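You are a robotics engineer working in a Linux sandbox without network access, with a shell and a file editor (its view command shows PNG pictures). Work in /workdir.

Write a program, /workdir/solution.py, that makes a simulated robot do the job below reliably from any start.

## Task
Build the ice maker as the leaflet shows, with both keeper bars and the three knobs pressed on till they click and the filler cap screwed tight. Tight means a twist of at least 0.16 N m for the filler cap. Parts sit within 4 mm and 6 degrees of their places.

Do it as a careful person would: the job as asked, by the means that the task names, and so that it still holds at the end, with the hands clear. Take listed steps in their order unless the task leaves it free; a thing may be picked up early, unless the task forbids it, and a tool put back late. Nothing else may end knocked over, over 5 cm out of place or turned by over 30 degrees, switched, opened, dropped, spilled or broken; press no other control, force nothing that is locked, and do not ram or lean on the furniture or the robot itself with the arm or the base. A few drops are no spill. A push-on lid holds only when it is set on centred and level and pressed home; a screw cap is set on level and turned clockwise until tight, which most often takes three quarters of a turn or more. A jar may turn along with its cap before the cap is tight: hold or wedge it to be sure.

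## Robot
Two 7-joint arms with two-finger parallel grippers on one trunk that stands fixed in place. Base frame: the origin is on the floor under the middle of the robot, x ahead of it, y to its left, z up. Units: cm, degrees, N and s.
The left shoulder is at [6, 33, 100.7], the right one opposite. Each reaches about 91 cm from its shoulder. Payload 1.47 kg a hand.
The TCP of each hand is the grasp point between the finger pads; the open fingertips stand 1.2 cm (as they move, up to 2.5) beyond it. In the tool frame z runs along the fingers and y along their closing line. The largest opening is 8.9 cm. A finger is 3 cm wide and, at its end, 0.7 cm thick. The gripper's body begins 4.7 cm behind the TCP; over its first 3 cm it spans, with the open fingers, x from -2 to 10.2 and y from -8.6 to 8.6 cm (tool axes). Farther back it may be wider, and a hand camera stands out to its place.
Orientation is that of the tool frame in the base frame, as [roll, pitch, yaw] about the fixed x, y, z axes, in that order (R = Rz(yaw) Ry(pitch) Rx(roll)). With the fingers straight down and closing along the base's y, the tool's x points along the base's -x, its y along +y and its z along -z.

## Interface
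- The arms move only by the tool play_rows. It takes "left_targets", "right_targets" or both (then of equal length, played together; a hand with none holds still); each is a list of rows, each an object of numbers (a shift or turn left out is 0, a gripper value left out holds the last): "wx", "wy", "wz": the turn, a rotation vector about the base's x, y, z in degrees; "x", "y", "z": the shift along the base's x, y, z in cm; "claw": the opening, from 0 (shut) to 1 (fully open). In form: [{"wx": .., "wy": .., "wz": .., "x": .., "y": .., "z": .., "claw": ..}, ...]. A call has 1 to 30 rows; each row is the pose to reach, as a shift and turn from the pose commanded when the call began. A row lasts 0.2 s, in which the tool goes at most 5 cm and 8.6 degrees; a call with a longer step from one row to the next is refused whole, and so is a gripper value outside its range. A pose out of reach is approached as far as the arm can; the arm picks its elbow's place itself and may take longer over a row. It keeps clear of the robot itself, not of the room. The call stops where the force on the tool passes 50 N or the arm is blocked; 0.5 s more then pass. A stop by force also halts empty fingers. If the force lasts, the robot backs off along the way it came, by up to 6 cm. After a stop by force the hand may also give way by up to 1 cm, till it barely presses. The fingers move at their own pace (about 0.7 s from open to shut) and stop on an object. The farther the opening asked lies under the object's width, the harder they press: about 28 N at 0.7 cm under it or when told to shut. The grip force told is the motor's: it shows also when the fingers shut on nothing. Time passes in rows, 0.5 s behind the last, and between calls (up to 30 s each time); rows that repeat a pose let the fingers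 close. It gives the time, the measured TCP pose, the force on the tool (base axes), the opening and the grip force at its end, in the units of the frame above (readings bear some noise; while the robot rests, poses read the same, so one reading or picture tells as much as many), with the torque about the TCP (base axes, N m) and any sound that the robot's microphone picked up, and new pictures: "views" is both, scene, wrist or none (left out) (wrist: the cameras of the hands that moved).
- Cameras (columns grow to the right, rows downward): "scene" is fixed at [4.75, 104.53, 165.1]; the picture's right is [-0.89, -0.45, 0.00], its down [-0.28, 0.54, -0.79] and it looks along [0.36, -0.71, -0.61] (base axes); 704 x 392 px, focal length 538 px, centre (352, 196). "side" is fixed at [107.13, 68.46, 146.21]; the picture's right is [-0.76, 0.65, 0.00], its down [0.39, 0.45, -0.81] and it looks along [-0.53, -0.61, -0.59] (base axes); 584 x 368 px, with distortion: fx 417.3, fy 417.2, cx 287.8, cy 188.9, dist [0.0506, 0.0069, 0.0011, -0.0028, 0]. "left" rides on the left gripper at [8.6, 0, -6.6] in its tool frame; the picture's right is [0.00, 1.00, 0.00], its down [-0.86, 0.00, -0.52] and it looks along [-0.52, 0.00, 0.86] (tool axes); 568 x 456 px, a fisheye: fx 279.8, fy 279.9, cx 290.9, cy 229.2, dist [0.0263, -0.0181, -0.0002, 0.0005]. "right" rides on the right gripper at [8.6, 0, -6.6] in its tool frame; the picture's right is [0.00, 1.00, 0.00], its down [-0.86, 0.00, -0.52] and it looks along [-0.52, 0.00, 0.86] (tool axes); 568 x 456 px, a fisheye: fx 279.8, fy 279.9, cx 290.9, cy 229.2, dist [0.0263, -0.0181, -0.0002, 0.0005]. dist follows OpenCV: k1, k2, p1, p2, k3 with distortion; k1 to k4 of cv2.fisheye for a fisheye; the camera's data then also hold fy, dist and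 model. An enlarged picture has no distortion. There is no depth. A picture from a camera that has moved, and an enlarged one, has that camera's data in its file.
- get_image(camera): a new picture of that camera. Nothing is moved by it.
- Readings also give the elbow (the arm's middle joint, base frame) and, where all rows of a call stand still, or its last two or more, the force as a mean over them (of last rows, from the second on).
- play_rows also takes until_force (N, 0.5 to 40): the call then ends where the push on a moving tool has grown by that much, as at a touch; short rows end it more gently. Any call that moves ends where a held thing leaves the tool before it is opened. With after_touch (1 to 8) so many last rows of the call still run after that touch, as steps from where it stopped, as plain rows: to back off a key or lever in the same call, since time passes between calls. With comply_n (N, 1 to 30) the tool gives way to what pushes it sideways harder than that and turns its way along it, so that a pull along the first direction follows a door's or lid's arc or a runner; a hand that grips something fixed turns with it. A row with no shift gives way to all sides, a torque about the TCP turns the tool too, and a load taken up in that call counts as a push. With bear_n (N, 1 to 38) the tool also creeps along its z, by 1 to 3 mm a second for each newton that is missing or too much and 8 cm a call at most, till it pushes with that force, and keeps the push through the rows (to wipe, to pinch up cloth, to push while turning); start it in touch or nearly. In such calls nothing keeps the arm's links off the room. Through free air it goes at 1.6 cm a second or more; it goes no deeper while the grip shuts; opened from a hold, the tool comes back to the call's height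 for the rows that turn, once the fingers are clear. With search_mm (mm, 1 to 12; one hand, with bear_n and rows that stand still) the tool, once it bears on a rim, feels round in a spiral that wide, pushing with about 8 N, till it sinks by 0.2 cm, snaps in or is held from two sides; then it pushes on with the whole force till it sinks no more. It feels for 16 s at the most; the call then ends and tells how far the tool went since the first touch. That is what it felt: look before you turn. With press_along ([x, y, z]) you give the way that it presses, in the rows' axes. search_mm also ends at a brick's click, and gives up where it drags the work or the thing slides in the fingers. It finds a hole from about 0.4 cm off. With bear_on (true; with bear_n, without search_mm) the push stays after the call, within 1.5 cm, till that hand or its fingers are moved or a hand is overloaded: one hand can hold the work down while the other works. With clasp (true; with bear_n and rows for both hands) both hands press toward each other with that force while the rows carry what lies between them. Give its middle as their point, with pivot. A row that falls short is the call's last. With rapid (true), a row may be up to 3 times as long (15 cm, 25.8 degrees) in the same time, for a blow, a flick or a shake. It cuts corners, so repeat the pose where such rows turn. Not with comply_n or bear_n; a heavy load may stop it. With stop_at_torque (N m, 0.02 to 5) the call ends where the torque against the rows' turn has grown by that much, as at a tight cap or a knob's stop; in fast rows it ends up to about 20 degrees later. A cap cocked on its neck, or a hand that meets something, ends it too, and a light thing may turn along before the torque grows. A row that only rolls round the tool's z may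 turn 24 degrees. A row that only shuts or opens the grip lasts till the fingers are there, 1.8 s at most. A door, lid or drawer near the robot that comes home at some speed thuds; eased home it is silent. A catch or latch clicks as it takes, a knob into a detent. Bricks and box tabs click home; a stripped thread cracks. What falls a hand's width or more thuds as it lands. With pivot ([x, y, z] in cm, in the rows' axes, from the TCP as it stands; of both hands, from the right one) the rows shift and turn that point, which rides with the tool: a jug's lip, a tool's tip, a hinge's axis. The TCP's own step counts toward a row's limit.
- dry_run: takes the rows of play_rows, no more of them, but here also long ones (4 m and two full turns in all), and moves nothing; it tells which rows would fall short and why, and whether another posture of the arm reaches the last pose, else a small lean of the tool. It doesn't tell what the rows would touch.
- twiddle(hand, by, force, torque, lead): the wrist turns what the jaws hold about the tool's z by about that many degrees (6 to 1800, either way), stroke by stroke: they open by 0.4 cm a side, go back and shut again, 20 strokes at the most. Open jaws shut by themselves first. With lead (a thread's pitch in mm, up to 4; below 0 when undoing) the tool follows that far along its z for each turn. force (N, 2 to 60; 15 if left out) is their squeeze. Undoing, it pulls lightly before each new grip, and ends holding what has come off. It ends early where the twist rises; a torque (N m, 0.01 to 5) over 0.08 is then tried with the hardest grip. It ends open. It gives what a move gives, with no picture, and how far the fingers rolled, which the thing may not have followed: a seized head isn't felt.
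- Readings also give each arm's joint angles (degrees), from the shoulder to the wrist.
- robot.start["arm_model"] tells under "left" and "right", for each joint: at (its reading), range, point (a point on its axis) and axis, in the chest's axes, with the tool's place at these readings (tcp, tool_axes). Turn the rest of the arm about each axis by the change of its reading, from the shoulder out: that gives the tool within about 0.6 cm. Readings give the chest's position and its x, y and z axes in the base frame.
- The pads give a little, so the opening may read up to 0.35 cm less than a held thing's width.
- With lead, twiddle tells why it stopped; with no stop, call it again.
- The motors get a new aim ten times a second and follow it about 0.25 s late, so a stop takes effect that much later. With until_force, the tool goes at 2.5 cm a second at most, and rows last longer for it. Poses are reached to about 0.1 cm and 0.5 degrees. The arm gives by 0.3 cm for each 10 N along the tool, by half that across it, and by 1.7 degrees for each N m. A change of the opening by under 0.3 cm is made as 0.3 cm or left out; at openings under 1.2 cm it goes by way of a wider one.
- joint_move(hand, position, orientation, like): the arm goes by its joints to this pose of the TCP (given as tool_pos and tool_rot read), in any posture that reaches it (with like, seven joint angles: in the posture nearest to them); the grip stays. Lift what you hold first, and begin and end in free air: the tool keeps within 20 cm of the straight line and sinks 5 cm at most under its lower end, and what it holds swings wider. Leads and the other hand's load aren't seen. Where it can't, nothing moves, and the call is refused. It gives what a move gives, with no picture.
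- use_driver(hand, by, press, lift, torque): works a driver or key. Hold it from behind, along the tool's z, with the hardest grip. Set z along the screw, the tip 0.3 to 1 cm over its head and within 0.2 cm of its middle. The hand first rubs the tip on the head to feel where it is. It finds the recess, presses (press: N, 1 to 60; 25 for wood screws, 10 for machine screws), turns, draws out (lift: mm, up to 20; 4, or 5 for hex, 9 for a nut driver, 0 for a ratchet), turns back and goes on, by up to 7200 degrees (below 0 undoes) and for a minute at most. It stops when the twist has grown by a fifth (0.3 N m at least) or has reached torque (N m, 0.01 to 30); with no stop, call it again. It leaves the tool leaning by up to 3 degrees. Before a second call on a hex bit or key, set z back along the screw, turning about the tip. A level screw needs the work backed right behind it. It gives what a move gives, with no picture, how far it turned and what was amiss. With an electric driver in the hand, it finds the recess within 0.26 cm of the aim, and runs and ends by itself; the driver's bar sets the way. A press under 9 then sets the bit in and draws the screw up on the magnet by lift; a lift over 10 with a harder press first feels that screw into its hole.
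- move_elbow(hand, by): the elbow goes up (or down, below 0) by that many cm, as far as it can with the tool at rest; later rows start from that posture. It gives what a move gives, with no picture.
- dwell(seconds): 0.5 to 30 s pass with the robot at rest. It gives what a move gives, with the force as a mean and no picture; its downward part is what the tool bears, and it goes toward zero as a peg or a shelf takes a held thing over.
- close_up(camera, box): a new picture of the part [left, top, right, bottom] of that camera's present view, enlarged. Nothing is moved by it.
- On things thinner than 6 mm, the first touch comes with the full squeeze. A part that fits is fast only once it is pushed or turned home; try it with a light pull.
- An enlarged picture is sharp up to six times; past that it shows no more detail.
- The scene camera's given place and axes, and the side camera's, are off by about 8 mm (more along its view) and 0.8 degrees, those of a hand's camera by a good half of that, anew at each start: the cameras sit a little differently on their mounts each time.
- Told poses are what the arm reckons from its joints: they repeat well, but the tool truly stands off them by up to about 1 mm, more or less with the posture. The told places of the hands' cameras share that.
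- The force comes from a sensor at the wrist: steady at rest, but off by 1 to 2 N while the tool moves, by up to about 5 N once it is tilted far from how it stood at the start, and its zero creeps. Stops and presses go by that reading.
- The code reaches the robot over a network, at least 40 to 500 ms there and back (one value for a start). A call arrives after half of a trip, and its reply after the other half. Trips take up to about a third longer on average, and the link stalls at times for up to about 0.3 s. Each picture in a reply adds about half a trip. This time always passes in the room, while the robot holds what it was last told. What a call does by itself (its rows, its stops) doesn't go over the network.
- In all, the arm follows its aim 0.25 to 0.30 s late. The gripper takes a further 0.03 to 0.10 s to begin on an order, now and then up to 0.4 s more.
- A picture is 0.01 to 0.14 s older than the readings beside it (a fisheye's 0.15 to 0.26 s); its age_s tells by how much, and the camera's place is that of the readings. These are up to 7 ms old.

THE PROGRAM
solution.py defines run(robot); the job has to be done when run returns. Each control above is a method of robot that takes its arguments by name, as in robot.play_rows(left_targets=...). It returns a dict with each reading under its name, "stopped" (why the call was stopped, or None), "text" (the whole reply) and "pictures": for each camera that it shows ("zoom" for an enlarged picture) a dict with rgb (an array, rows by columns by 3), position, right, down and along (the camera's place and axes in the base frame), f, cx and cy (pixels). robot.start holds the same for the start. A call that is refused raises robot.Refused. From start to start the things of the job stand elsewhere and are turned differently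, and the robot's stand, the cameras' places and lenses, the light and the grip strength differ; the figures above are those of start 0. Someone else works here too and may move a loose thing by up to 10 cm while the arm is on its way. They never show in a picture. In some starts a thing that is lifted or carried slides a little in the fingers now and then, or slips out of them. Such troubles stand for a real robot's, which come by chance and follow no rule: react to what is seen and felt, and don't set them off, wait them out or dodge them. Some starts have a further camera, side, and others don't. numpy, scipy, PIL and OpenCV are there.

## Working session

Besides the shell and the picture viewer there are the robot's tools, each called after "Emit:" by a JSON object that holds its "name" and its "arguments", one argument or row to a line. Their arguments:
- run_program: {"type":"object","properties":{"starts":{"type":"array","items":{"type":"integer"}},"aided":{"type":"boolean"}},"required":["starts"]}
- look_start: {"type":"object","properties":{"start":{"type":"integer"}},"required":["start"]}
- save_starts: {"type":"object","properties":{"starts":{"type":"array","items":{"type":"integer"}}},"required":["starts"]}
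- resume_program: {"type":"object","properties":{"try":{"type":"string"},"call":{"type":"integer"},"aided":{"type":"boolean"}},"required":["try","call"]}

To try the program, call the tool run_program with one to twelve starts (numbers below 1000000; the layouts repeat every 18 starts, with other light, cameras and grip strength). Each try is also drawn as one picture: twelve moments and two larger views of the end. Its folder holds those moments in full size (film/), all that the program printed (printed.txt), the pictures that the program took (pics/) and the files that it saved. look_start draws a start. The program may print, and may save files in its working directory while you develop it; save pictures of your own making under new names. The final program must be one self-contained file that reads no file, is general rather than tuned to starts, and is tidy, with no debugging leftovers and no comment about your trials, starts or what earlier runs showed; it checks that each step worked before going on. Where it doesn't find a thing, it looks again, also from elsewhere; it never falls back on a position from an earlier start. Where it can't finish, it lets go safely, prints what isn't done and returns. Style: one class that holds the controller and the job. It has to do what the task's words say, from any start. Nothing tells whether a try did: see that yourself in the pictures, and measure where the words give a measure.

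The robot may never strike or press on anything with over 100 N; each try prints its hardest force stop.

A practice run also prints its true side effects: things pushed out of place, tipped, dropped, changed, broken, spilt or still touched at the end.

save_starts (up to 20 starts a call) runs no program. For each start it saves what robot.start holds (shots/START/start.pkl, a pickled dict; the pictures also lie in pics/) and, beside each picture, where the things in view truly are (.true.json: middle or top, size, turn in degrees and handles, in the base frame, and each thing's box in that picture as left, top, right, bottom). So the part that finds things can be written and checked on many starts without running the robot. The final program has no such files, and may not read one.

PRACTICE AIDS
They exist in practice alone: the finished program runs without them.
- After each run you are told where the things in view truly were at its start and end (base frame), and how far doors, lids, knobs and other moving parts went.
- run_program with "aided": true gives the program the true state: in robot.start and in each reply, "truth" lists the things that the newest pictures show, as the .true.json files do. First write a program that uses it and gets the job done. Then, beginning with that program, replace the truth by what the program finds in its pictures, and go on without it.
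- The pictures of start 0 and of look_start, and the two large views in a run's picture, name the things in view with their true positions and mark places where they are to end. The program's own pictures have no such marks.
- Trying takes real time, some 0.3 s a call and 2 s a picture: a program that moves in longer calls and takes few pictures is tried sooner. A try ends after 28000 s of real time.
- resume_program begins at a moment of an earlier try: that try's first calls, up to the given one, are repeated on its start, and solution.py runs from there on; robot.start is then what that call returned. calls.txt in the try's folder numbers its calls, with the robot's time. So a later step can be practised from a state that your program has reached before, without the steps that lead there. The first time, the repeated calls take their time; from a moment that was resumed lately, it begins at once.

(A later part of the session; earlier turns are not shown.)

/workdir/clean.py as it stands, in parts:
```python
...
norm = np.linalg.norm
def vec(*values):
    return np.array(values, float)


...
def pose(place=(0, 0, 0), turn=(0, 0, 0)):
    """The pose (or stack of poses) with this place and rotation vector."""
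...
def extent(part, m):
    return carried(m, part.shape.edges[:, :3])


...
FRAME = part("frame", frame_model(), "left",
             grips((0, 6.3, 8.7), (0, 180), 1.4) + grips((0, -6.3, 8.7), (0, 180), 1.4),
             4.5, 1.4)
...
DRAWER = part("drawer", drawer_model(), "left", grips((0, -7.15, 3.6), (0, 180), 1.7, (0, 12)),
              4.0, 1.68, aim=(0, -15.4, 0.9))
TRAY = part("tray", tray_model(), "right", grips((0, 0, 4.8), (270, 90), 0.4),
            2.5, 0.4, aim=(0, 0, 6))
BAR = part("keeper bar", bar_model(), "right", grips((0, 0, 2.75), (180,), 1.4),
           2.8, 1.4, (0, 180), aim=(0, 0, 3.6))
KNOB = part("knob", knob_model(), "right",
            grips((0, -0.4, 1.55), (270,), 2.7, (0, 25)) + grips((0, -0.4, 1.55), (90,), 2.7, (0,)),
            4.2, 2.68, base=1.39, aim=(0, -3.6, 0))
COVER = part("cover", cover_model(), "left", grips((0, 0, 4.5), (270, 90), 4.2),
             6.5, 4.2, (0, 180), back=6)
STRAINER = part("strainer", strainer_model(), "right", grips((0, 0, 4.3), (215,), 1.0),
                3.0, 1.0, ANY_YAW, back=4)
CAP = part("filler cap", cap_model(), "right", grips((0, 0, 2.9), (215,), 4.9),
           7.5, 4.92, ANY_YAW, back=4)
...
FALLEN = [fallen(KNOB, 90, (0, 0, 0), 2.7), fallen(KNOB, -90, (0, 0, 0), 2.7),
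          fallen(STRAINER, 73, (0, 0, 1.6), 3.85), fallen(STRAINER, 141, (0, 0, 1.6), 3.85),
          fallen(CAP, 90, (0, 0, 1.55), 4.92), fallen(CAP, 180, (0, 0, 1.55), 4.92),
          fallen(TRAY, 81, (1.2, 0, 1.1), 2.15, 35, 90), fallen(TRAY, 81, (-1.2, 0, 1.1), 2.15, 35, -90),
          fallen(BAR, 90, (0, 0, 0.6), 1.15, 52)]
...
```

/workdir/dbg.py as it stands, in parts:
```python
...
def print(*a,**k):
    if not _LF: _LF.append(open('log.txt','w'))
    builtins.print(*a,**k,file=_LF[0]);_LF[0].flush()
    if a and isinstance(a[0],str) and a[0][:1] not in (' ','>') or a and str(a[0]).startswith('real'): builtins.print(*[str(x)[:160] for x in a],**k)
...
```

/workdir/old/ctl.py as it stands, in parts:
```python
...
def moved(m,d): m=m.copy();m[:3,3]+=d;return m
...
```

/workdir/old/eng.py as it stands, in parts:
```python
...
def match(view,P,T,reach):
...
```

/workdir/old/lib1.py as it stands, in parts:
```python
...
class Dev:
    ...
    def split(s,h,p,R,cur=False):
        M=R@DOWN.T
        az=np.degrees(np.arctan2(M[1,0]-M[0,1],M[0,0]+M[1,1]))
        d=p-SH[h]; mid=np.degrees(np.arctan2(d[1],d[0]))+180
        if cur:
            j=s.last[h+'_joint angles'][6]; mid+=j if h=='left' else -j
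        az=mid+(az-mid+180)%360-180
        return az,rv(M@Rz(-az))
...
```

```bash
cd /workdir; c() { grep -B$3 -A$4 -m1 "$2" runs/027_start$1/log.txt | sed -E 's/ T\[[^]]*\]//' | cut -c1-250; echo; }; c 121 "^drawer: stopped" 9 4; c 121 "^tray: it rests" 14 1;  c 118 "holes missed" 12 1; c 123 "^keeper bar: the grip missed" 12 14
```

```text
    fit#13 frame at [55.04, 7.17, 74.03] [0.2, 0.1, -90.2] moved [0.02, 0.03, 0.01] [0.2, -0.0, 0.0] a0.97 n922 t0.97 kNone s1.25
  cal cost 8.7
  CAL left [-0.159, -0.442, 0.818] [0.39, -0.105, 0.588] frame [55.018, 7.132, 74.014] -90.27
  faces_right True
> bring drawer [0.0, 0.0, 0.5, 0]
> examine drawer [56.7, -15.4, 74.3, 0] [39.6, 7.2, 75.4, -90]
   c72 play_ l [50.37, 5.41, 97.99] [-179.9, -0.1, -159.9] F[0.1, -0.2, 0.1] w8.88 q[-17, 15, 55, 102, -13, 68, -118] e[32, 128] t130  
   c73 joint l [51.82, -21.08, 97.98] [179.7, -12.0, 0.2] F[0.5, -0.1, 0.4] w8.88 q[45, 48, 16, 46, -22, 79, 59] e[13, 116] t134  
   c74 play_ l [50.04, -21.84, 94.98] [-176.9, -10.7, -3.3] F[0.7, 0.5, -0.3] w4.00 q[36, 57, 46, 44, -48, 86, 64] e[13, 113] t136  ['the left wrist leant on something, up to 22 N', 'stopped in row 2 (left hand): the arm was blocked; the commanded po
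drawer: stopped in row 2 (left hand): the arm was blocked; the commanded pose is now the measured one
> recover 
   c75 play_ l [50.07, -21.84, 94.95] [-176.8, -10.7, -3.3] F[0.3, 0.0, 0.1] w5.48 q[36, 57, 46, 44, -48, 86, 64] e[13, 113] t137  
> find_frame 
   c76 play_ l [50.14, -21.83, 97.99] [-177.0, -10.5, -3.3] F[2.3, 1.0, -0.7] w5.48 q[41, 58, 44, 33, -47, 92, 61] e[12, 112] t138  

   c162 play_ r [47.74, 4.88, 92.42] [179.7, -0.1, 90.0] F[0.0, 0.3, -0.2] w0.40 q[-82, -46, 103, 95, 46, 75, -76] e[-10, 120] t306  
> aim [6.6, 0.0, 6.6, 0]
   c163 play_ r [47.79, 4.96, 91.38] [179.7, -0.1, 89.5] F[0.4, -0.1, -0.1] w0.40 q[-82, -47, 104, 96, 47, 74, -76] e[-10, 119] t307 {'until_force': 6} 
    truth#28 [('tray', [47.9, 3.8, 88.3], -1.0, 90)]
    fit#28 tray at [47.79, 4.93, 86.5] [-0.1, -0.2, -0.7] moved [0.04, -0.03, -0.04] [-0.1, -0.1, -0.3] a0.86 n244 t1.00 kNone s1.11
    fit#28 tray at [47.79, 4.93, 86.5] [-0.1, -0.2, -0.7] moved [0.04, -0.04, -0.05] [-0.1, -0.1, -0.3] a0.85 n244 t1.00 kNone s1.11
    fit#28 tray at [47.79, 4.93, 86.5] [-0.1, -0.2, -0.7] moved [0.04, -0.04, -0.05] [-0.1, -0.1, -0.3] a0.86 n243 t1.00 kNone s1.12
  HELD [-0.03, -0.02, 4.88] [127.0, 127.4, 0.4]
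    fit#28 asm at [41.07, 5.0, 74.03] [0.1, -0.0, -0.1] moved [-0.07, 0.04, 0.02] [0.1, -0.0, 0.1] a0.88 n452 t1.00 kNone s1.16
   c165 play_ r [47.7, 5.01, 87.69] [-179.9, -0.4, 89.9] F[-0.1, 0.1, 0.0] w0.40 q[-83, -48, 107, 98, 49, 71, -78] e[-9, 118] t309  
   c166 play_ r [47.67, 5.03, 87.65] [179.7, -0.2, 90.0] F[-0.2, 0.1, -0.2] w0.40 q[-82, -49, 107, 99, 49, 70, -78] e[-9, 118] t310  
   c167 play_ r [47.67, 4.92, 86.0] [179.7, -0.1, 90.0] F[0.1, 0.0, 0.5] w0.40 q[-82, -50, 108, 99, 51, 69, -79] e[-8, 118] t312 {'until_force': 4} ["stopped in row 9 (right hand): the force on the tool changed by as much as was asked; the commanded 
  LOWER rest 0.56 rel [6.6, -0.09, 7.11]
   c168 play_ r [47.85, 4.64, 85.94] [179.8, -0.3, 89.9] F[2.2, 2.6, 7.0] w0.40 q[-83, -50, 108, 100, 51, 68, -79] e[-8, 118] t329 {'bear_n': 8, 'search_mm': 3} ['the right tool went since the first touch: [0.14, -0.3, -0.03]']
tray: it rests too high
> recover 

   c205 play_ r [55.98, 12.79, 89.84] [-179.9, -12.3, 0.1] F[0.4, -0.3, -0.3] w1.41 q[-92, -73, 92, 73, 70, 80, 14] e[-5, 108] t389 {'until_force': 6} 
    truth#35 [('bar', [56.6, 12.7, 87.4], -180.0, 0)]
    fit#35 keeper bar at [56.54, 12.82, 86.78] [-0.8, -0.1, 0.1] moved [0.02, -0.04, -0.02] [-0.8, 0.1, -0.1] a0.97 n146 t1.00 k0.83 s1.27
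    fit#35 keeper bar at [56.55, 12.82, 86.78] [-0.8, 0.0, 0.1] moved [0.02, -0.04, -0.02] [-0.8, 0.2, -0.1] a0.98 n147 t1.00 k0.92 s1.29
    fit#35 keeper bar at [56.55, 12.82, 86.78] [-0.8, 0.0, 0.1] moved [0.02, -0.04, -0.02] [-0.8, 0.2, -0.1] a0.98 n147 t1.00 k0.92 s1.29
  HELD [-0.1, -0.02, 3.11] [178.1, -0.1, 19.1]
    fit#35 asm at [56.53, 9.16, 73.97] [-0.0, 0.1, 0.2] moved [-0.03, 0.06, -0.02] [-0.0, 0.1, -0.1] a0.91 n485 t1.00 kNone s1.19
   c207 play_ r [55.96, 15.41, 88.36] [-178.9, -12.3, 0.4] F[0.2, -0.2, -0.2] w1.41 q[-94, -74, 94, 67, 71, 79, 17] e[-5, 107] t391  
   c208 play_ r [55.95, 15.4, 88.49] [-179.2, -11.9, 0.0] F[0.2, -0.4, -0.3] w1.41 q[-95, -74, 94, 66, 71, 80, 18] e[-5, 108] t392  
   c209 play_ r [55.96, 15.37, 88.48] [-178.9, -12.3, -0.1] F[0.3, -0.4, -0.3] w1.41 q[-94, -74, 94, 67, 71, 79, 18] e[-5, 108] t393  
   c210 play_ r [56.0, 15.39, 86.98] [-179.0, -12.3, -0.1] F[0.3, -0.4, -0.1] w1.41 q[-94, -75, 95, 68, 72, 78, 18] e[-4, 107] t395 {'until_force': 4} ["stopped in row 9 (right hand): the force on the tool changed by as much as was asked; the command
  LOWER rest 0.73 rel [0.06, 6.31, 9.93]
keeper bar: the holes missed the pegs
> recover 

    fit#32 tray at [35.52, 12.1, 80.55] [-0.2, 0.1, -0.2] moved [0.04, -0.04, -0.03] [-0.2, 0.1, -0.2] a0.91 n402 t1.00 k1.0 s1.28
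    fit#32 tray at [35.52, 12.1, 80.55] [-0.2, 0.1, -0.2] moved [0.04, -0.04, -0.04] [-0.2, 0.1, -0.2] a0.92 n402 t1.00 k1.0 s1.30
> bring keeper bar [0.0, 6.3, 9.2, 0]
> examine keeper bar [47.0, -18.2, 74.8, 93] [42.1, 18.4, 86.8, 0]
   c185 play_ r [35.58, 9.2, 98.01] [179.7, -0.2, 90.4] F[-0.6, 0.2, -0.2] w2.48 q[-56, -45, 87, 102, 45, 82, -66] e[-12, 121] t422  
   c186 joint r [47.12, -21.15, 98.03] [-179.9, 0.0, 93.1] F[-0.6, 0.1, -0.1] w2.48 q[-75, -49, 70, 120, 45, 83, -113] e[-11, 121] t425  
   c187 play_ r [47.09, -21.1, 84.58] [-179.9, 0.0, 93.1] F[-0.7, 0.2, -0.1] w2.80 q[-80, -52, 88, 130, 58, 67, -118] e[-9, 118] t427  
    truth#33 [('bar', [47.0, -18.1, 75.4], -87.0, 0)]
    fit#33 keeper bar at [46.97, -18.13, 74.83] [0.0, -0.0, 93.0] moved [0.01, 0.05, -0.0] [0.0, -0.0, -0.0] a1.00 n197 t1.00 k1.0 s1.35
   c189 play_ r [47.04, -18.2, 82.57] [-179.9, -0.1, 92.9] F[-0.6, 0.4, -0.5] w2.80 q[-80, -53, 93, 129, 61, 65, -115] e[-8, 118] t430  
   c190 play_ r [46.95, -18.14, 77.63] [179.6, 0.1, 92.9] F[-0.9, 0.1, -0.2] w2.80 q[-84, -55, 101, 130, 68, 60, -118] e[-7, 116] t433 {'until_force': 5} 
   c191 play_ r [46.95, -18.14, 77.63] [179.6, 0.1, 92.9] F[-0.8, 0.3, -0.2] w0.00 q[-84, -55, 101, 130, 68, 60, -118] e[-7, 116] t435  
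keeper bar: the grip missed
> recover 
   c192 play_ r [46.95, -18.14, 77.63] [179.6, 0.1, 92.9] F[-0.7, 0.1, -0.2] w1.48 q[-84, -55, 101, 130, 68, 60, -118] e[-7, 116] t436  
   c193 play_ r [47.02, -18.22, 82.56] [-179.7, -0.2, 92.9] F[-0.8, 0.3, -0.1] w1.48 q[-80, -53, 93, 129, 61, 65, -115] e[-8, 118] t438  
> find_frame 
   c194 play_ r [47.04, -18.25, 98.11] [-179.8, -0.2, 92.9] F[-0.4, -0.1, 0.1] w1.48 q[-74, -48, 72, 118, 46, 83, -109] e[-11, 121] t440  
   c195 joint r [36.27, 12.12, 98.05] [179.8, -19.9, 0.0] F[-0.7, 0.3, -0.2] w1.48 q[-45, -34, 94, 110, 22, 56, 42] e[-17, 124] t444  
   c196 play_ r [36.31, 12.1, 96.92] [-179.9, -19.9, 0.0] F[-0.8, 0.1, 0.0] w8.85 q[-45, -35, 95, 111, 23, 54, 42] e[-16, 124] t446  
    truth#34 [('frame', [42.1, 12.1, 80.0], 0.0, 0), ('drawer', [42.1, 11.4, 76.7], 0.0, 0)]
> bring keeper bar [0.0, 6.3, 9.2, 0]
> examine keeper bar [41.6, -11.5, 74.8, 92] [42.1, 18.4, 86.8, 0]
   c198 play_ r [36.29, 12.14, 98.04] [-179.8, -19.9, 0.0] F[-0.8, 0.1, -0.1] w8.85 q[-45, -34, 94, 110, 22, 55, 42] e[-17, 124] t449  
   c199 joint r [41.63, -14.48, 97.99] [-179.9, 0.1, 91.5] F[-1.1, 0.4, 0.0] w8.85 q[-58, -49, 65, 125, 44, 83, -101] e[-12, 121] t453  
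   c200 play_ r [41.65, -14.53, 84.65] [-179.9, -0.2, 91.7] F[-0.8, 0.1, -0.1] w2.85 q[-63, -50, 85, 136, 57, 65, -106] e[-10, 119] t455  
    truth#35 [('bar', [41.6, -11.4, 75.4], 92.0, 0), ('knob', [36.2, -12.5, 76.2], -87.0, 90)]
```

```bash
cd /workdir; c() { grep -B$3 -A$4 -m1 "$2" runs/027_start$1/log.txt | sed -E 's/ T\[[^]]*\]//' | cut -c1-250; echo; }; c 120 "^moving the frame" 10 8; c 120 "^calibrating" 14 1;  c 123 "forearm on" 4 1; c 125 "forearm on" 4 1
```

```text
  edge 29.5 wood -0.21878047 frame [50.32, 5.78, 74.0] 37.74326400205923
> lift_frame_to [55.0, 8.0, 74.0, -90]
> examine frame [50.3, 5.8, 74.0, 38] [55.0, 8.0, 74.0, -90]
   c12 joint l [51.82, -1.06, 97.95] [-180.0, -0.2, 37.9] F[-0.3, -0.2, -0.3] w8.88 q[7, 22, 35, 89, -13, 71, 83] e[27, 126] t35  
   c13 play_ l [51.76, -1.03, 89.72] [-179.8, 0.0, 37.8] F[0.0, 0.1, -0.5] w4.48 q[8, 26, 33, 98, -16, 60, 85] e[27, 124] t37  
    truth#4 []
    REJECTED    fit#4 frame at [49.88, 5.61, 74.39] [0.0, 0.1, 37.8] moved [-0.44, -0.17, 0.39] [-0.0, 0.1, 0.0] a0.31 n508 t0.44 kNone s0.43
   c15 play_ l [48.14, 3.73, 91.72] [179.7, 0.2, 37.7] F[0.1, -0.2, -0.5] w4.48 q[1, 13, 35, 112, -8, 57, 78] e[29, 128] t40  
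    truth#5 []
    REJECTED    fit#5 frame at [49.39, 6.02, 74.21] [0.1, 0.0, 39.5] moved [-0.93, 0.24, 0.21] [0.1, 0.0, 1.7] a0.25 n677 t0.47 kNone s0.36
moving the frame: it is not where it was
> recover 
   c17 play_ l [48.14, 3.72, 91.71] [179.7, 0.2, 37.7] F[0.0, -0.1, -0.4] w5.96 q[1, 13, 35, 111, -8, 57, 78] e[29, 128] t42  
> find_frame 
   c18 play_ l [48.13, 3.72, 98.05] [179.7, 0.2, 37.8] F[-0.2, 0.1, 0.1] w5.96 q[1, 9, 35, 105, -5, 66, 76] e[29, 128] t43  
   c19 joint l [44.53, 5.74, 97.96] [-179.9, -20.0, 0.1] F[0.4, 0.0, -0.5] w5.96 q[94, -16, -51, 129, -34, 50, 63] e[37, 129] t46  
   c20 play_ l [44.48, 5.81, 96.88] [180.0, -20.0, 0.1] F[-0.2, -0.1, -0.1] w8.88 q[94, -15, -51, 131, -34, 48, 63] e[37, 129] t48  
    truth#6 []
> examine frame [42.1, 7.4, 74.0, 42] [55.0, 8.0, 74.0, -90]

   c48 play_ l [54.93, 15.54, 97.99] [179.7, -44.9, -89.9] F[0.7, 0.2, -0.4] w8.88 q[-57, 14, 64, 116, 37, 58, -104] e[38, 128] t105  
   c49 joint l [50.5, 6.31, 98.0] [-179.8, 0.0, -160.0] F[0.4, -0.4, -0.8] w8.88 q[-21, 15, 57, 103, -13, 68, -119] e[32, 128] t107  
   c50 play_ l [50.45, 6.4, 95.67] [179.9, 0.3, -159.9] F[0.5, 0.4, -0.1] w8.88 q[-20, 16, 57, 106, -15, 65, -117] e[32, 127] t108  
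    truth#11 [('frame', [54.9, 8.3, 80.0], -89.0, 0)]
    fit#8 frame at [55.05, 8.08, 74.45] [0.5, -0.1, -89.5] moved [0.05, 0.08, 0.45] [0.2, -0.4, 0.5] a0.91 n668 t1.00 kNone s1.20
    fit#9 frame at [55.12, 8.79, 74.35] [0.5, 0.8, -89.6] moved [0.12, 0.79, 0.35] [0.8, 0.2, 0.4] a0.91 n847 t1.00 kNone s1.19
    fit#10 frame at [54.54, 8.33, 74.4] [0.1, -0.1, -89.5] moved [-0.46, 0.33, 0.4] [-0.0, -0.1, 0.5] a0.96 n747 t1.00 kNone s1.24
    fit#11 frame at [54.65, 8.51, 74.37] [-0.0, -0.0, -89.6] moved [-0.35, 0.51, 0.37] [-0.1, -0.0, 0.4] a0.92 n862 t1.00 kNone s1.20
  cal cost 27.3
    fit#8 frame at [54.89, 8.35, 74.15] [0.1, 0.1, -89.6] moved [0.01, -0.04, 0.02] [0.1, -0.0, -0.0] a0.91 n675 t1.00 kNone s1.20
    fit#9 frame at [54.85, 8.51, 74.12] [0.4, 0.3, -89.6] moved [-0.04, 0.12, -0.0] [0.4, -0.0, 0.0] a0.91 n847 t1.00 kNone s1.19
    fit#10 frame at [54.81, 8.41, 74.08] [0.3, 0.2, -89.6] moved [-0.07, 0.01, -0.05] [0.3, -0.0, 0.0] a0.96 n762 t1.00 kNone s1.24
    fit#11 frame at [55.01, 8.36, 74.17] [0.4, -0.1, -89.6] moved [0.13, -0.03, 0.05] [0.2, -0.3, 0.0] a0.92 n888 t1.00 kNone s1.21
  cal cost 25.1
calibrating: the views of the frame disagree
> recover 

    truth#62 []
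    fit#62 keeper barSide at [28.51, -22.12, 75.55] [-0.0, 0.0, -90.1] moved [-1.0, 0.63, -0.32] [0.3, -31.7, -0.3] a0.69 n259 t1.00 k0.12 s0.97
   c366 play_ r [25.55, -25.75, 98.08] [-148.5, 0.3, 90.4] F[-0.7, 0.9, -0.7] w3.15 q[-69, -63, 57, 134, 30, 117, -127] e[-7, 116] t888  
   c367 joint r [23.75, -22.84, 97.91] [179.6, -19.7, -0.6] F[-1.1, 0.6, 0.1] w3.15 q[12, -85, 21, 168, 15, 77, 17] e[-37, 107] t892  ['the right forearm leant on something, up to 44 N', 'hardest press of base, trunk or arm so far: 44 N']
   c368 play_ r [23.87, -23.09, 97.76] [179.5, -19.8, -0.7] F[-1.2, 0.4, 0.2] w8.88 q[9, -86, 23, 168, 18, 77, 15] e[-35, 107] t894  ['the right forearm leant on something, up to 57 N', 'hardest press of base, trunk or arm so far: 55 N', 'stopped in 
keeper bar: stopped in row 2 (right hand): the arm was blocked (forearm on something outside); the commanded pose is now the measured one

    fit#76 keeper barSide at [43.66, -21.98, 79.1] [-15.6, -29.1, 86.5] moved [-2.4, -0.13, 0.96] [8.1, 5.9, 1.4] a0.59 n229 t1.00 k0.5 s0.83
   c434 play_ r [39.89, -24.8, 85.52] [145.3, -0.4, 90.0] F[-0.2, 0.2, 0.1] w3.17 q[0, -16, 40, 167, 82, -11, -132] e[-29, 129] t1036  
    truth#77 [('strainer', [46.5, -28.0, 76.3], -90.0, 0), ('knob', [46.2, -16.8, 76.2], -90.0, 90), ('knob', [46.2, -22.4, 76.2], -90.0, 90)]
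    REJECTED    fit#77 keeper barSide at [46.98, -21.7, 78.7] [-23.5, -36.3, 88.6] moved [0.92, 0.15, 0.56] [6.5, -3.5, 4.6] a0.22 n246 t1.00 k0.1 s0.49
   c436 play_ r [39.95, -24.9, 93.57] [144.5, 0.3, 90.2] F[0.3, 0.8, 0.2] w3.17 q[84, -29, -39, 153, 110, -46, -175] e[-44, 128] t1039  ['the right forearm leant on something, up to 70 N', 'stopped in row 4 (right hand): the arm was blocked (forearm 
   c437 joint r [40.71, -24.43, 94.23] [142.8, -1.6, 89.8] F[0.3, 0.2, 0.2] w3.17 q[79, -28, -35, 152, 110, -42, -174] e[-43, 128] t1041  ['the right forearm leant on something, up to 56 N', 'hardest press of base, trunk or arm so far: 55 N', 'stoppe
```

```bash
cd /workdir; cat > st.py <<'E'
import glob,re,ast,collections,numpy as np
from clean import *
P={'frame':FRAME,'drawer':DRAWER,'tray':TRAY,'keeper bar':BAR,'knob':KNOB,'cover':COVER,'strainer':STRAINER,'filler cap':CAP}
P.update({p.name+n:p for p,n in zip(FALLEN,'Up Down 73 141 Side Over SideA SideB Side'.split())})
S=collections.defaultdict(list);Q=collections.defaultdict(list);C=[]
for f in sorted(glob.glob('runs/02[1-7]*/log.txt')):
    ex=False;T={};trouble=False
    for l in open(f):
        if l[0] not in ' >': trouble=True
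        if l.startswith('>'): ex=l.startswith('> examine')
        m=re.match(r'    truth#(\d+) (.*)',l)
        if m: T[m[1]]=ast.literal_eval(m[2])
        m=re.match(r'   c\d+ \w+ (l|r) .* q(\[[^]]*\])',l)
        if m and not trouble: Q[m[1]].append(ast.literal_eval(m[2])[3])
        m=re.match(r'  cal cost (.*)',l)
        if m: C.append(float(m[1]))
        m=re.match(r'    fit#(\d+) (.*) at (\[.*?\]) (\[.*?\]) moved.* a(\S+) n(\d+) t(\S+) k(\S+) s(\S+)',l)
        if m and ex and m[2] in P and m[2]!='frame':
            p=P[m[2]];M=pose(ast.literal_eval(m[3]),ast.literal_eval(m[4]));e=extent(p,M);mid=(e.min(0)+e.max(0))/2
            s=float(m[9]);k=None if m[8]=='None' else float(m[8])
            if s<=.9 or (k is not None and k<=.4): continue
            ok=any(t[0]==p.name.split()[-1] and norm(vec(*t[1])-mid)<1.3 for t in T.get(m[1],[]))
            S[(m[2],'high' if e[:,2].min()>76.2 else 'low',ok)].append((float(m[5]),s))
for k in sorted(S):
    a=np.array(S[k]);print(k,len(a),'agree',np.percentile(a[:,0],[0,10,50,90,100]).round(2),'score',np.percentile(a[:,1],[0,10,50,90,100]).round(2))
for h in Q: print(h,np.percentile(Q[h],[50,99,99.9,100]))
print(np.sort(C[1::2])[-12:],len(C)//2)
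E
python st.py; grep -n "spot#" runs/027_start121/log.txt | head -6 | cut -c1-200; grep "cal cost\|CAL" runs/027_start120/log.txt; grep -l "leant" runs/02*/log.txt
```

```text
('cover', 'high', False) 7 agree [0.64 0.65 0.66 0.72 0.74] score [0.91 0.92 0.93 0.99 1.01]
('cover', 'low', True) 34 agree [0.95 0.96 0.98 1.   1.  ] score [1.3  1.31 1.33 1.36 1.37]
('drawer', 'low', True) 47 agree [0.7  0.76 0.83 0.88 0.96] score [1.07 1.13 1.19 1.25 1.29]
('filler cap', 'high', False) 2 agree [0.68 0.69 0.73 0.77 0.78] score [0.93 0.93 0.94 0.94 0.94]
('filler cap', 'high', True) 2 agree [0.99 0.99 0.99 0.99 0.99] score [1.16 1.17 1.19 1.22 1.23]
('filler cap', 'low', False) 1 agree [0.81 0.81 0.81 0.81 0.81] score [1.01 1.01 1.01 1.01 1.01]
('filler cap', 'low', True) 60 agree [0.86 0.92 0.96 0.99 1.  ] score [1.05 1.09 1.18 1.24 1.33]
('filler capOver', 'low', False) 2 agree [0.72 0.73 0.77 0.82 0.83] score [0.91 0.91 0.93 0.95 0.95]
('filler capOver', 'low', True) 32 agree [0.8  0.86 0.97 1.   1.  ] score [0.91 0.96 1.13 1.22 1.32]
('filler capSide', 'high', False) 26 agree [0.75 0.78 0.84 0.89 0.95] score [0.91 0.92 0.95 0.98 1.  ]
('filler capSide', 'low', False) 5 agree [0.73 0.79 0.87 0.92 0.92] score [0.92 0.92 0.97 1.01 1.02]
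('filler capSide', 'low', True) 22 agree [0.73 0.76 0.96 0.98 0.99] score [0.91 0.94 1.14 1.26 1.27]
('keeper bar', 'high', False) 3 agree [0.64 0.69 0.91 0.93 0.94] score [0.95 0.96 0.99 1.05 1.07]
('keeper bar', 'high', True) 5 agree [0.96 0.97 0.99 1.   1.  ] score [1.3  1.32 1.34 1.35 1.35]
('keeper bar', 'low', False) 2 agree [0.61 0.61 0.62 0.64 0.64] score [0.92 0.92 0.92 0.93 0.93]
('keeper bar', 'low', True) 96 agree [0.93 0.99 1.   1.   1.  ] score [1.25 1.35 1.36 1.36 1.36]
('keeper barSide', 'high', False) 25 agree [0.64 0.78 0.82 0.92 1.  ] score [0.91 0.98 1.13 1.24 1.26]
('keeper barSide', 'low', False) 21 agree [0.66 0.71 0.78 0.93 0.95] score [0.95 1.03 1.1  1.25 1.28]
('keeper barSide', 'low', True) 11 agree [0.88 0.95 0.98 0.99 0.99] score [1.23 1.23 1.24 1.32 1.34]
('knob', 'high', False) 24 agree [0.7  0.78 0.83 0.95 1.  ] score [0.95 0.97 1.06 1.09 1.13]
('knob', 'low', False) 14 agree [0.76 0.8  0.86 1.   1.  ] score [0.97 0.98 1.08 1.17 1.19]
('knob', 'low', True) 271 agree [0.71 0.82 0.96 1.   1.  ] score [0.91 1.07 1.22 1.29 1.36]
('knobDown', 'high', False) 4 agree [0.78 0.78 0.8  0.84 0.85] score [0.94 0.96 1.   1.04 1.05]
('knobDown', 'low', False) 4 agree [0.76 0.77 0.79 0.81 0.82] score [0.91 0.91 0.94 0.98 0.98]
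('knobDown', 'low', True) 88 agree [0.68 0.73 0.81 0.98 1.  ] score [0.91 0.93 1.01 1.17 1.19]
('knobUp', 'high', False) 9 agree [0.7  0.73 0.79 0.9  0.96] score [0.94 0.96 1.   1.06 1.12]
('knobUp', 'low', False) 7 agree [0.69 0.73 0.8  0.9  0.91] score [0.92 0.94 0.99 1.02 1.03]
('knobUp', 'low', True) 108 agree [0.66 0.75 0.9  0.98 1.  ] score [0.91 0.96 1.14 1.27 1.35]
('strainer', 'high', True) 9 agree [0.74 0.86 0.91 0.98 0.99] score [1.06 1.16 1.19 1.29 1.3 ]
('strainer', 'low', False) 2 agree [0.68 0.68 0.7  0.72 0.72] score [0.92 0.92 0.94 0.95 0.95]
('strainer', 'low', True) 57 agree [0.71 0.87 0.89 0.93 0.96] score [1.03 1.16 1.21 1.25 1.28]
('strainer141', 'high', True) 6 agree [0.61 0.65 0.72 0.76 0.76] score [0.93 0.94 0.96 1.   1.  ]
('strainer141', 'low', True) 24 agree [0.71 0.74 0.79 0.85 0.87] score [0.98 0.99 1.02 1.07 1.15]
('strainer73', 'high', True) 9 agree [0.76 0.77 0.84 0.93 0.95] score [0.99 1.03 1.09 1.25 1.26]
('strainer73', 'low', False) 1 agree [0.61 0.61 0.61 0.61 0.61] score [0.93 0.93 0.93 0.93 0.93]
('strainer73', 'low', True) 28 agree [0.6  0.81 0.86 0.9  0.91] score [0.92 1.05 1.12 1.21 1.22]
('tray', 'high', False) 2 agree [0.75 0.77 0.84 0.9  0.92] score [0.93 0.94 1.   1.06 1.07]
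('tray', 'high', True) 15 agree [0.68 0.82 0.9  0.93 0.95] score [0.99 1.08 1.28 1.3  1.33]
('tray', 'low', False) 3 agree [0.64 0.64 0.66 0.68 0.69] score [0.94 0.94 0.95 0.97 0.98]
('tray', 'low', True) 163 agree [0.61 0.87 0.93 0.96 0.98] score [0.91 1.23 1.29 1.32 1.35]
('traySideA', 'high', False) 3 agree [0.62 0.62 0.63 0.69 0.7 ] score [0.93 0.93 0.94 0.96 0.97]
('traySideA', 'high', True) 2 agree [0.61 0.61 0.61 0.61 0.61] score [0.92 0.92 0.92 0.93 0.93]
('traySideA', 'low', True) 1 agree [0.55 0.55 0.55 0.55 0.55] score [0.92 0.92 0.92 0.92 0.92]
('traySideB', 'high', False) 4 agree [0.67 0.69 0.8  0.9  0.91] score [0.93 0.96 1.04 1.09 1.11]
('traySideB', 'high', True) 2 agree [0.63 0.64 0.68 0.73 0.74] score [1.   1.01 1.04 1.06 1.07]
('traySideB', 'low', True) 1 agree [0.6 0.6 0.6 0.6 0.6] score [0.96 0.96 0.96 0.96 0.96]
r [ 97. 151. 165. 176.]
l [116. 160. 166. 166.]
[ 5.9  6.   6.8  7.2  7.2  7.8  7.8  8.7 10.  15.2 18.6 25.1] 106
7:  spot#1 [('frame', [46.6, 5.1, 75.0], 26, 1.19)]
15:  spot#1 []
16:  spot#2 [('drawer', [56.7, -15.4, 74.3], 0, 1.1)]
17:  spot#3 [('drawer', [38.1, 40.1, 74.8], -109, 0.83)]
18:  spot#3 [('cover', [59.7, 31.6, 75.7], 87, 1.27)]
132:  spot#15 [('drawer', [23.9, 45.1, 73.4], 72, 0.93), ('drawer', [39.3, 40.1, 74.9], -109, 0.91)]
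  cal cost 27.3
  cal cost 25.1
  cal cost 21.1
  cal cost 18.6
  CAL left [-0.438, -0.109, 0.385] [-0.415, 0.309, -0.201] frame [54.885, 8.365, 74.046] -89.28
  cal cost 8.9
  cal cost 7.8
  CAL right [0.381, 0.13, 0.221] [0.112, 0.02, 0.105] frame [42.771, 6.056, 74.061] 0.43
runs/020_start42/log.txt
runs/027_start121/log.txt
runs/027_start123/log.txt
runs/027_start125/log.txt
```

```bash
cd /workdir; cat > st2.py <<'E'
import glob,re,ast,collections,numpy as np
Q=collections.defaultdict(list)
for f in sorted(glob.glob('runs/02[4-7]*/log.txt')):
    ctx='';trouble=False
    for l in open(f):
        if l[0] not in ' >' and not l.startswith('real'): trouble=True
        if l.startswith('>'): ctx=' '.join(l.split('[')[0].split()[1:])
        m=re.match(r'   c\d+ \w+ (l|r) (\[.*?\]) (\[.*?\]) .* q(\[[^]]*\]) e(\[[^]]*\])',l)
        if m:
            q=ast.literal_eval(m[4])
            if q[3]>140: Q[trouble,m[1],ctx].append((q[3],m[2],m[3],m[5],f[5:17]))
for k in sorted(Q): print(k,len(Q[k]),max(Q[k]))
E
python st2.py; grep -B3 "leant" runs/020_start42/log.txt | cut -c1-260 | head -8
```

```text
(False, 'l', 'aim') 116 (161, '[35.74, 17.54, 83.16]', '[-179.9, 19.8, 91.2]', '[40, 129]', '024_start70/')
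(False, 'l', 'examine cover') 1 (148, '[35.7, 17.62, 98.01]', '[-180.0, 19.8, 91.2]', '[45, 126]', '024_start70/')
(False, 'l', 'examine drawer') 95 (166, '[32.5, 42.39, 78.36]', '[180.0, 0.0, -109.3]', '[35, 130]', '024_start103')
(False, 'l', 'examine frame') 33 (159, '[37.36, 15.07, 98.03]', '[-180.0, -34.9, -0.5]', '[46, 125]', '027_start122')
(False, 'l', 'push_drawer_home') 142 (165, '[34.91, 15.05, 82.33]', '[179.9, -34.8, -0.3]', '[36, 130]', '027_start122')
(False, 'r', 'aim') 4 (143, '[35.53, -8.49, 83.94]', '[179.4, -0.1, 91.1]', '[-20, 126]', '024_start70/')
(False, 'r', 'examine filler cap') 11 (150, '[38.58, -29.51, 84.65]', '[179.8, 0.0, 5.1]', '[-10, 120]', '026_start113')
(False, 'r', 'examine keeper bar') 15 (149, '[41.48, -24.69, 96.87]', '[-179.9, -19.9, -0.2]', '[-11, 116]', '025_start105')
(False, 'r', 'examine knob') 54 (165, '[34.73, -11.21, 78.15]', '[-179.9, -24.9, 0.3]', '[-22, 128]', '024_start70/')
(False, 'r', 'examine strainer') 11 (158, '[33.49, -28.19, 86.11]', '[179.7, 0.2, 5.0]', '[-11, 118]', '024_start70/')
(False, 'r', 'push_drawer_home') 1 (141, '[41.51, -13.55, 90.25]', '[-179.8, -34.8, 89.8]', '[-10, 120]', '024_start70/')
(True, 'l', 'aim') 73 (161, '[36.97, 23.79, 83.21]', '[179.6, 19.8, 91.2]', '[41, 129]', '026_start105')
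(True, 'l', 'bring cover') 1 (147, '[37.42, 12.2, 97.99]', '[-179.9, -20.0, 0.1]', '[43, 128]', '026_start105')
(True, 'l', 'bring drawer') 2 (155, '[42.16, 34.97, 96.92]', '[-179.9, -20.1, -0.1]', '[38, 126]', '027_start121')
(True, 'l', 'examine cover') 5 (147, '[36.97, 25.24, 97.91]', '[179.9, 19.9, 91.0]', '[45, 126]', '026_start105')
(True, 'l', 'examine drawer') 22 (167, '[32.38, 42.37, 78.48]', '[179.8, 0.3, -109.6]', '[35, 130]', '027_start121')
(True, 'l', 'examine frame') 13 (154, '[37.35, 11.09, 97.94]', '[180.0, -34.9, -0.5]', '[45, 127]', '026_start105')
(True, 'l', 'examine keeper bar') 24 (159, '[31.71, 18.11, 86.64]', '[-179.8, 0.2, -90.4]', '[40, 129]', '027_start123')
(True, 'l', 'examine tray') 25 (161, '[28.57, 15.45, 86.66]', '[180.0, -0.2, -91.7]', '[42, 128]', '027_start120')
(True, 'l', 'find_frame') 2 (148, '[37.46, 12.18, 96.92]', '[-179.9, -20.0, 0.2]', '[43, 128]', '026_start105')
(True, 'l', 'push_drawer_home') 32 (160, '[35.05, 11.08, 82.34]', '[180.0, -35.1, -0.7]', '[34, 130]', '026_start105')
(True, 'r', 'bring filler cap') 4 (152, '[32.9, -12.87, 96.85]', '[-179.9, -19.9, -0.1]', '[-22, 117]', '024_start70/')
(True, 'r', 'bring keeper bar') 24 (149, '[32.31, -9.62, 96.95]', '[179.9, -19.9, 0.2]', '[-24, 118]', '027_start120')
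(True, 'r', 'bring knob') 10 (148, '[35.84, -12.01, 96.86]', '[179.9, -19.9, 0.1]', '[-20, 119]', '025_start105')
(True, 'r', 'bring tray') 2 (143, '[43.64, -19.98, 96.96]', '[-179.9, -19.9, 0.3]', '[-11, 117]', '027_start120')
(True, 'r', 'examine filler cap') 60 (162, '[32.02, -29.98, 84.64]', '[179.6, 0.4, 4.7]', '[-11, 118]', '026_start109')
(True, 'r', 'examine keeper bar') 134 (178, '[22.85, -30.74, 86.49]', '[179.6, 0.6, 90.1]', '[-23, 113]', '027_start125')
(True, 'r', 'examine knob') 95 (159, '[32.77, -27.38, 84.71]', '[179.6, 0.5, -1.2]', '[-11, 117]', '024_start102')
(True, 'r', 'examine strainer') 63 (165, '[36.52, -9.97, 84.72]', '[-180.0, -55.1, 64.9]', '[-26, 129]', '024_start70/')
(True, 'r', 'examine tray') 12 (157, '[31.65, -22.71, 90.01]', '[176.7, 5.5, 93.2]', '[-15, 116]', '027_start120')
(True, 'r', 'find_frame') 13 (161, '[40.02, -12.35, 97.82]', '[179.3, -55.3, 30.5]', '[-29, 125]', '025_start105')
(True, 'r', 'push_drawer_home') 1 (142, '[41.06, -12.68, 90.29]', '[-179.9, -35.0, 89.6]', '[-11, 120]', '027_start121')
(True, 'r', 'recover') 35 (174, '[28.37, -24.1, 77.82]', '[179.6, -5.5, 89.9]', '[-28, 128]', '027_start120')
(True, 'r', 'tip_over') 126 (180, '[35.85, -14.78, 83.4]', '[-179.5, -54.5, 29.7]', '[-21, 126]', '025_start105')
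  spot#30 tray [([69.0, -19.3, 74.8], -88, 1.32)]
> examine tray [69.0, -19.3, 74.8, -88] [45.6, 10.0, 86.5, 0]
   c169 play_ r [53.19, -20.12, 98.0] [-180.0, -19.9, 0.1] F[0.8, -0.4, -0.6] T[0.07, 0.08, 0.02] w8.88 q[-71, -52, 72, 126, 57, 61, -23] e[-10, 119] t307  
   c170 joint r [59.87, -26.93, 109.89] [-131.7, -0.1, -13.3] F[-0.4, -0.7, -1.2] T[0.23, -0.08, 0.01] w8.88 q[2, 6, -16, 99, 51, 79, -12] e[-34, 129] t310  ['the right wrist leant on something, up to 17 N', 'stopped (right hand): the force on the tool passed 
   c171 play_ r [65.92, -19.62, 86.81] [-180.0, -0.3, 2.2] F[0.0, -0.6, -0.5] T[0.09, -0.01, 0.0] w2.47 q[23, 33, -13, 88, 8, 59, 5] e[-26, 122] t313  ['the right wrist leant on something, up to 7 N']
```

```bash
cd /workdir; for r in 124 122; do grep -n "^tray\|^> examine\|LOWER\|MADE\|DROP\|fit#.* tray\|HELD" runs/027_start$r/log.txt | awk '/DROP/{c++} c>=1' | awk -F: '{ $1=""; print }' | cut -c1-150 | uniq -w 14 | sed -n 1,48p; echo; done
```

```text
   DROP hemmed [14.7, -0.62, 13.99]
 tray  it slipped out (emulated)
 > examine tray [57.4, 5.2, 74.0, -5] [36.1, 6.1, 86.5, -1]
     fit#34 tray at [57.44, 5.13, 73.96] [0.0, -0.0, -4.7] moved [0.0, -0.03, -0.0] [0.0, -0.0, 0.1] a0.91 n402 t1.00 k1.0 s1.29
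 tray  the fingers met something
 > examine tray [57.4, 5.2, 74.0, -5] [35.5, 6.1, 86.5, -1]
     fit#37 tray at [57.43, 5.1, 73.97] [-0.0, -0.0, -4.6] moved [0.04, -0.06, 0.01] [-0.0, -0.0, 0.0] a0.92 n402 t1.00 k1.0 s1.29
 tray  the fingers met something
 > examine tray [57.2, 2.6, 73.9, 175] [35.1, 6.1, 86.5, -1]
     fit#40 tray at [57.24, 2.64, 73.96] [-0.0, -0.0, 175.4] moved [0.01, 0.08, 0.05] [-1.9, 0.1, 0.1] a0.61 n402 t0.83 k0.65 s0.91
   MADE ROOM [43.8, 12.87, 73.96] -1.4
 > examine tray [57.2, 2.6, 74.0, 175] [37.2, 13.0, 86.5, -1]
     fit#53 tray at [41.31, 13.26, 80.55] [0.0, 0.1, -6.2] moved [0.09, -0.1, 0.07] [0.0, 0.1, -0.1] a0.91 n319 t1.00 k1.0 s1.28
     fit#54 tray at [37.25, 13.05, 86.47] [0.4, 0.5, -1.6] moved [0.01, -0.02, -0.03] [0.2, 0.4, -0.2] a0.92 n241 t1.00 kNone s1.17
   HELD [-0.04, -0.02, 4.87] [-127.1, -127.3, -0.4]
 tray  the frame is not where it was
     fit#55 tray at [37.16, 12.99, 86.51] [0.0, -0.2, -1.0] moved [0.0, -0.0, -0.0] [-0.0, -0.0, 0.0] a0.91 n241 t1.00 kNone s1.17
   HELD [-0.04, -0.01, 4.87] [-127.2, -127.3, -0.4]
 tray  the frame is not where it was
 > examine tray [41.3, 13.3, 80.5, -6] [34.7, 13.9, 86.5, -6]
     fit#60 traySideB at [40.34, 14.15, 85.03] [0.0, 0.0, 84.0] moved [-0.25, 0.55, -0.25] [-6.4, -2.5, -0.1] a0.57 n228 t1.00 k0.2 s0.85
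     fit#61 traySideB at [39.65, 13.53, 84.56] [-8.2, -3.3, 84.8] moved [-0.94, -0.07, -0.72] [-10.0, -9.9, 0.6] a0.67 n189 t1.00 kNone s0.93
 tray  the grip missed
 > examine tray [46.6, 12.9, 83.3, 85] [34.7, 13.9, 86.5, -6]
     fit#67 traySideA at [42.81, 13.02, 84.93] [8.8, 6.6, -100.5] moved [-0.24, -0.38, -1.19] [-1.3, -7.2, -2.8] a0.63 n224 t1.00 k0.91 s0.97
 tray  the grip missed
 > examine tray [46.6, 12.9, 83.3, 85] [34.7, 13.9, 86.5, -6]
     fit#73 tray at [57.63, 7.71, 73.95] [0.0, 0.0, -4.6] moved [0.02, 0.06, -0.0] [-0.0, -0.1, 0.1] a0.64 n402 t0.83 k0.65 s0.94
     fit#74 tray at [34.73, 13.96, 86.61] [1.1, 0.6, -6.6] moved [-0.05, 0.07, 0.11] [1.1, 0.3, -0.3] a0.56 n243 t1.00 kNone s0.80
   HELD [0.08, -0.06, 4.74] [-126.5, -126.7, 0.3]
   LOWER rest 2.16 rel [-6.6, 0.17, 8.71]
     fit#75 tray at [34.59, 13.85, 80.47] [-0.5, -1.5, -6.7] moved [0.01, -0.04, -0.04] [-0.6, -1.5, -0.5] a0.33 n402 t1.00 k0.75 s0.68
 tray  it does not sit in its place
 > examine tray [34.1, 11.2, 77.4, -6] [33.7, 12.2, 86.5, -1]
     fit#78 tray at [34.07, 11.17, 77.45] [-31.0, 1.8, -5.5] moved [-0.02, -0.07, 0.09] [0.2, 0.0, -0.0] a0.88 n328 t0.94 k1.0 s1.24
 tray  the fingers met something
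 > examine tray [34.0, 11.5, 76.6, -3] [33.5, 12.2, 86.5, 0]
     fit#81 tray at [33.92, 11.26, 77.44] [-30.8, 1.1, -4.0] moved [-0.04, -0.21, 0.86] [-4.4, 0.8, -0.6] a0.86 n336 t0.98 k1.0 s1.19
 tray  the fingers met something

   DROP hemmed [14.0, -4.23, 14.02]
 tray  it slipped out (emulated)
 > examine tray [57.0, 5.8, 74.0, -2] [43.1, 10.0, 86.6, 0]
     fit#48 tray at [57.02, 5.76, 73.99] [-0.0, -0.0, -1.8] moved [-0.0, -0.06, -0.01] [-0.0, -0.0, -0.0] a0.96 n400 t1.00 k1.0 s1.33
   MADE ROOM [43.16, 18.96, 74.0] -0.5
 > examine tray [57.0, 5.8, 74.0, -2] [43.2, 19.0, 86.6, 0]
     fit#51 tray at [57.02, 5.8, 73.98] [-0.0, 0.0, -1.8] moved [0.0, 0.03, -0.01] [-0.0, 0.0, 0.0] a0.93 n400 t1.00 k1.0 s1.30
     fit#52 tray at [43.1, 18.94, 86.53] [-0.1, -0.1, -0.2] moved [-0.02, 0.01, 0.0] [0.1, -0.1, -0.0] a0.94 n234 t1.00 kNone s1.20
   HELD [-0.0, 0.01, 4.8] [-127.2, -127.3, 0.0]
   LOWER rest -0.00 rel [0.04, 0.06, 6.55]
     fit#53 tray at [43.21, 19.02, 80.54] [-0.3, -0.1, -0.4] moved [0.03, 0.06, -0.02] [-0.3, -0.1, 0.1] a0.94 n400 t1.00 k1.0 s1.32
 > examine tray [62.2, -26.3, 74.8, -90] [36.6, 19.0, 86.6, 0]
     fit#54 tray at [62.21, -26.32, 74.79] [0.1, 0.0, -90.0] moved [-0.02, -0.04, -0.01] [0.0, -0.0, -0.0] a0.94 n400 t1.00 k1.0 s1.32
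   DROP hemmed [13.95, -3.31, 8.96]
 tray  it slipped out (emulated)
 > examine tray [57.1, 15.6, 74.0, 5] [36.6, 19.0, 86.6, 0]
     fit#57 tray at [57.14, 15.54, 73.97] [0.0, -0.0, 5.4] moved [0.02, -0.05, -0.03] [0.0, -0.0, 0.0] a0.96 n400 t1.00 k1.0 s1.32
 tray  the fingers met something
 > examine tray [57.1, 15.6, 74.0, 5] [35.9, 19.1, 86.6, -1]
     fit#60 tray at [57.12, 15.52, 73.96] [0.0, -0.0, 5.3] moved [0.01, -0.1, -0.04] [0.0, -0.0, -0.1] a0.95 n400 t1.00 k1.0 s1.31
 tray  the fingers met something
 > examine tray [57.4, 13.2, 74.0, -175] [35.2, 19.3, 86.6, -2]
     fit#69 traySideA at [58.06, 15.19, 77.79] [10.7, 0.9, -86.2] moved [0.22, -0.38, 0.46] [0.3, 5.6, -0.2] a0.55 n269 t1.00 k1.0 s0.92
 tray  the grip missed
 > examine tray [47.3, 13.5, 84.8, 177] [34.3, 19.5, 86.6, -3]
     fit#72 traySideA at [46.69, 14.8, 84.64] [-7.0, 10.3, 175.3] moved [-0.63, 1.28, -0.17] [2.5, -0.5, -0.4] a0.62 n223 t0.87 k0.6 s0.86
     fit#73 traySideA at [46.92, 13.61, 84.65] [3.5, 15.4, 177.4] moved [-0.4, 0.09, -0.17] [-0.6, 6.6, 1.3] a0.72 n169 t0.80 k0.17 s0.91
 > examine tray [46.6, 16.6, 83.7, 87] [34.3, 19.5, 86.6, -3]
     fit#76 traySideA at [47.11, 16.22, 84.34] [5.4, 4.5, 87.3] moved [0.49, -0.34, 0.68] [-0.0, 5.0, 0.4] a0.66 n184 t0.62 k0.44 s0.85
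 > examine tray [41.4, 15.0, 83.9, -2] [34.3, 19.5, 86.6, -3]
     fit#77 traySideA at [41.68, 15.21, 83.3] [-0.1, -0.0, -3.5] moved [0.24, 0.21, -0.62] [5.4, 10.6, -1.2] a0.70 n181 t0.80 k0.43 s0.93
 tray  the fingers met something
 > examine tray [57.0, 15.5, 76.6, 98] [34.3, 19.5, 86.6, -3]
     fit#80 traySideB at [56.92, 15.63, 76.28] [-7.1, -1.1, 97.7] moved [-0.04, 0.12, -0.34] [-3.9, -2.0, 0.1] a0.60 n256 t1.00 k1.0 s0.96
 tray  the fingers met something
 > examine tray [41.6, 23.1, 83.5, 90] [33.6, 19.6, 86.6, -3]
     fit#86 traySideA at [40.78, 15.14, 82.98] [0.6, 2.0, -4.3] moved [0.03, 0.0, -0.86] [0.2, 2.0, -2.5] a0.62 n187 t1.00 k0.71 s0.94
 tray  the fingers met something
 > examine tray [58.2, 13.0, 74.0, -173] [33.6, 19.7, 86.6, -3]
     fit#92 tray at [57.55, 18.16, 73.98] [0.0, -0.0, 7.3] moved [-0.05, 0.2, -0.03] [0.0, 0.0, -0.2] a0.69 n396 t0.83 k0.65 s0.98
     fit#93 tray at [33.56, 19.42, 86.52] [-0.5, -0.5, -3.3] moved [0.03, -0.18, 0.01] [-0.6, -0.0, -0.1] a0.56 n216 t1.00 kNone s0.79
   HELD [-0.86, 0.0, 5.02] [120.9, 120.2, 13.8]
   LOWER rest 1.77 rel [-6.62, 0.21, 8.32]
 tray  it rests too high
     fit#94 tray at [33.53, 19.73, 86.59] [1.9, 0.4, -3.4] moved [-0.04, 0.15, -0.0] [1.8, 0.4, -0.1] a0.46 n218 t0.50 kNone s0.57
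   HELD [-1.34, -0.03, 4.87] [119.9, 116.5, 18.8]
     fit#95 tray at [33.46, 19.34, 86.5] [-0.8, -0.1, -2.8] moved [0.03, -0.03, -0.1] [-0.8, -0.4, -0.2] a0.51 n199 t1.00 kNone s0.75
   HELD [-1.19, -0.03, 5.0] [118.1, 114.1, 23.2]
```

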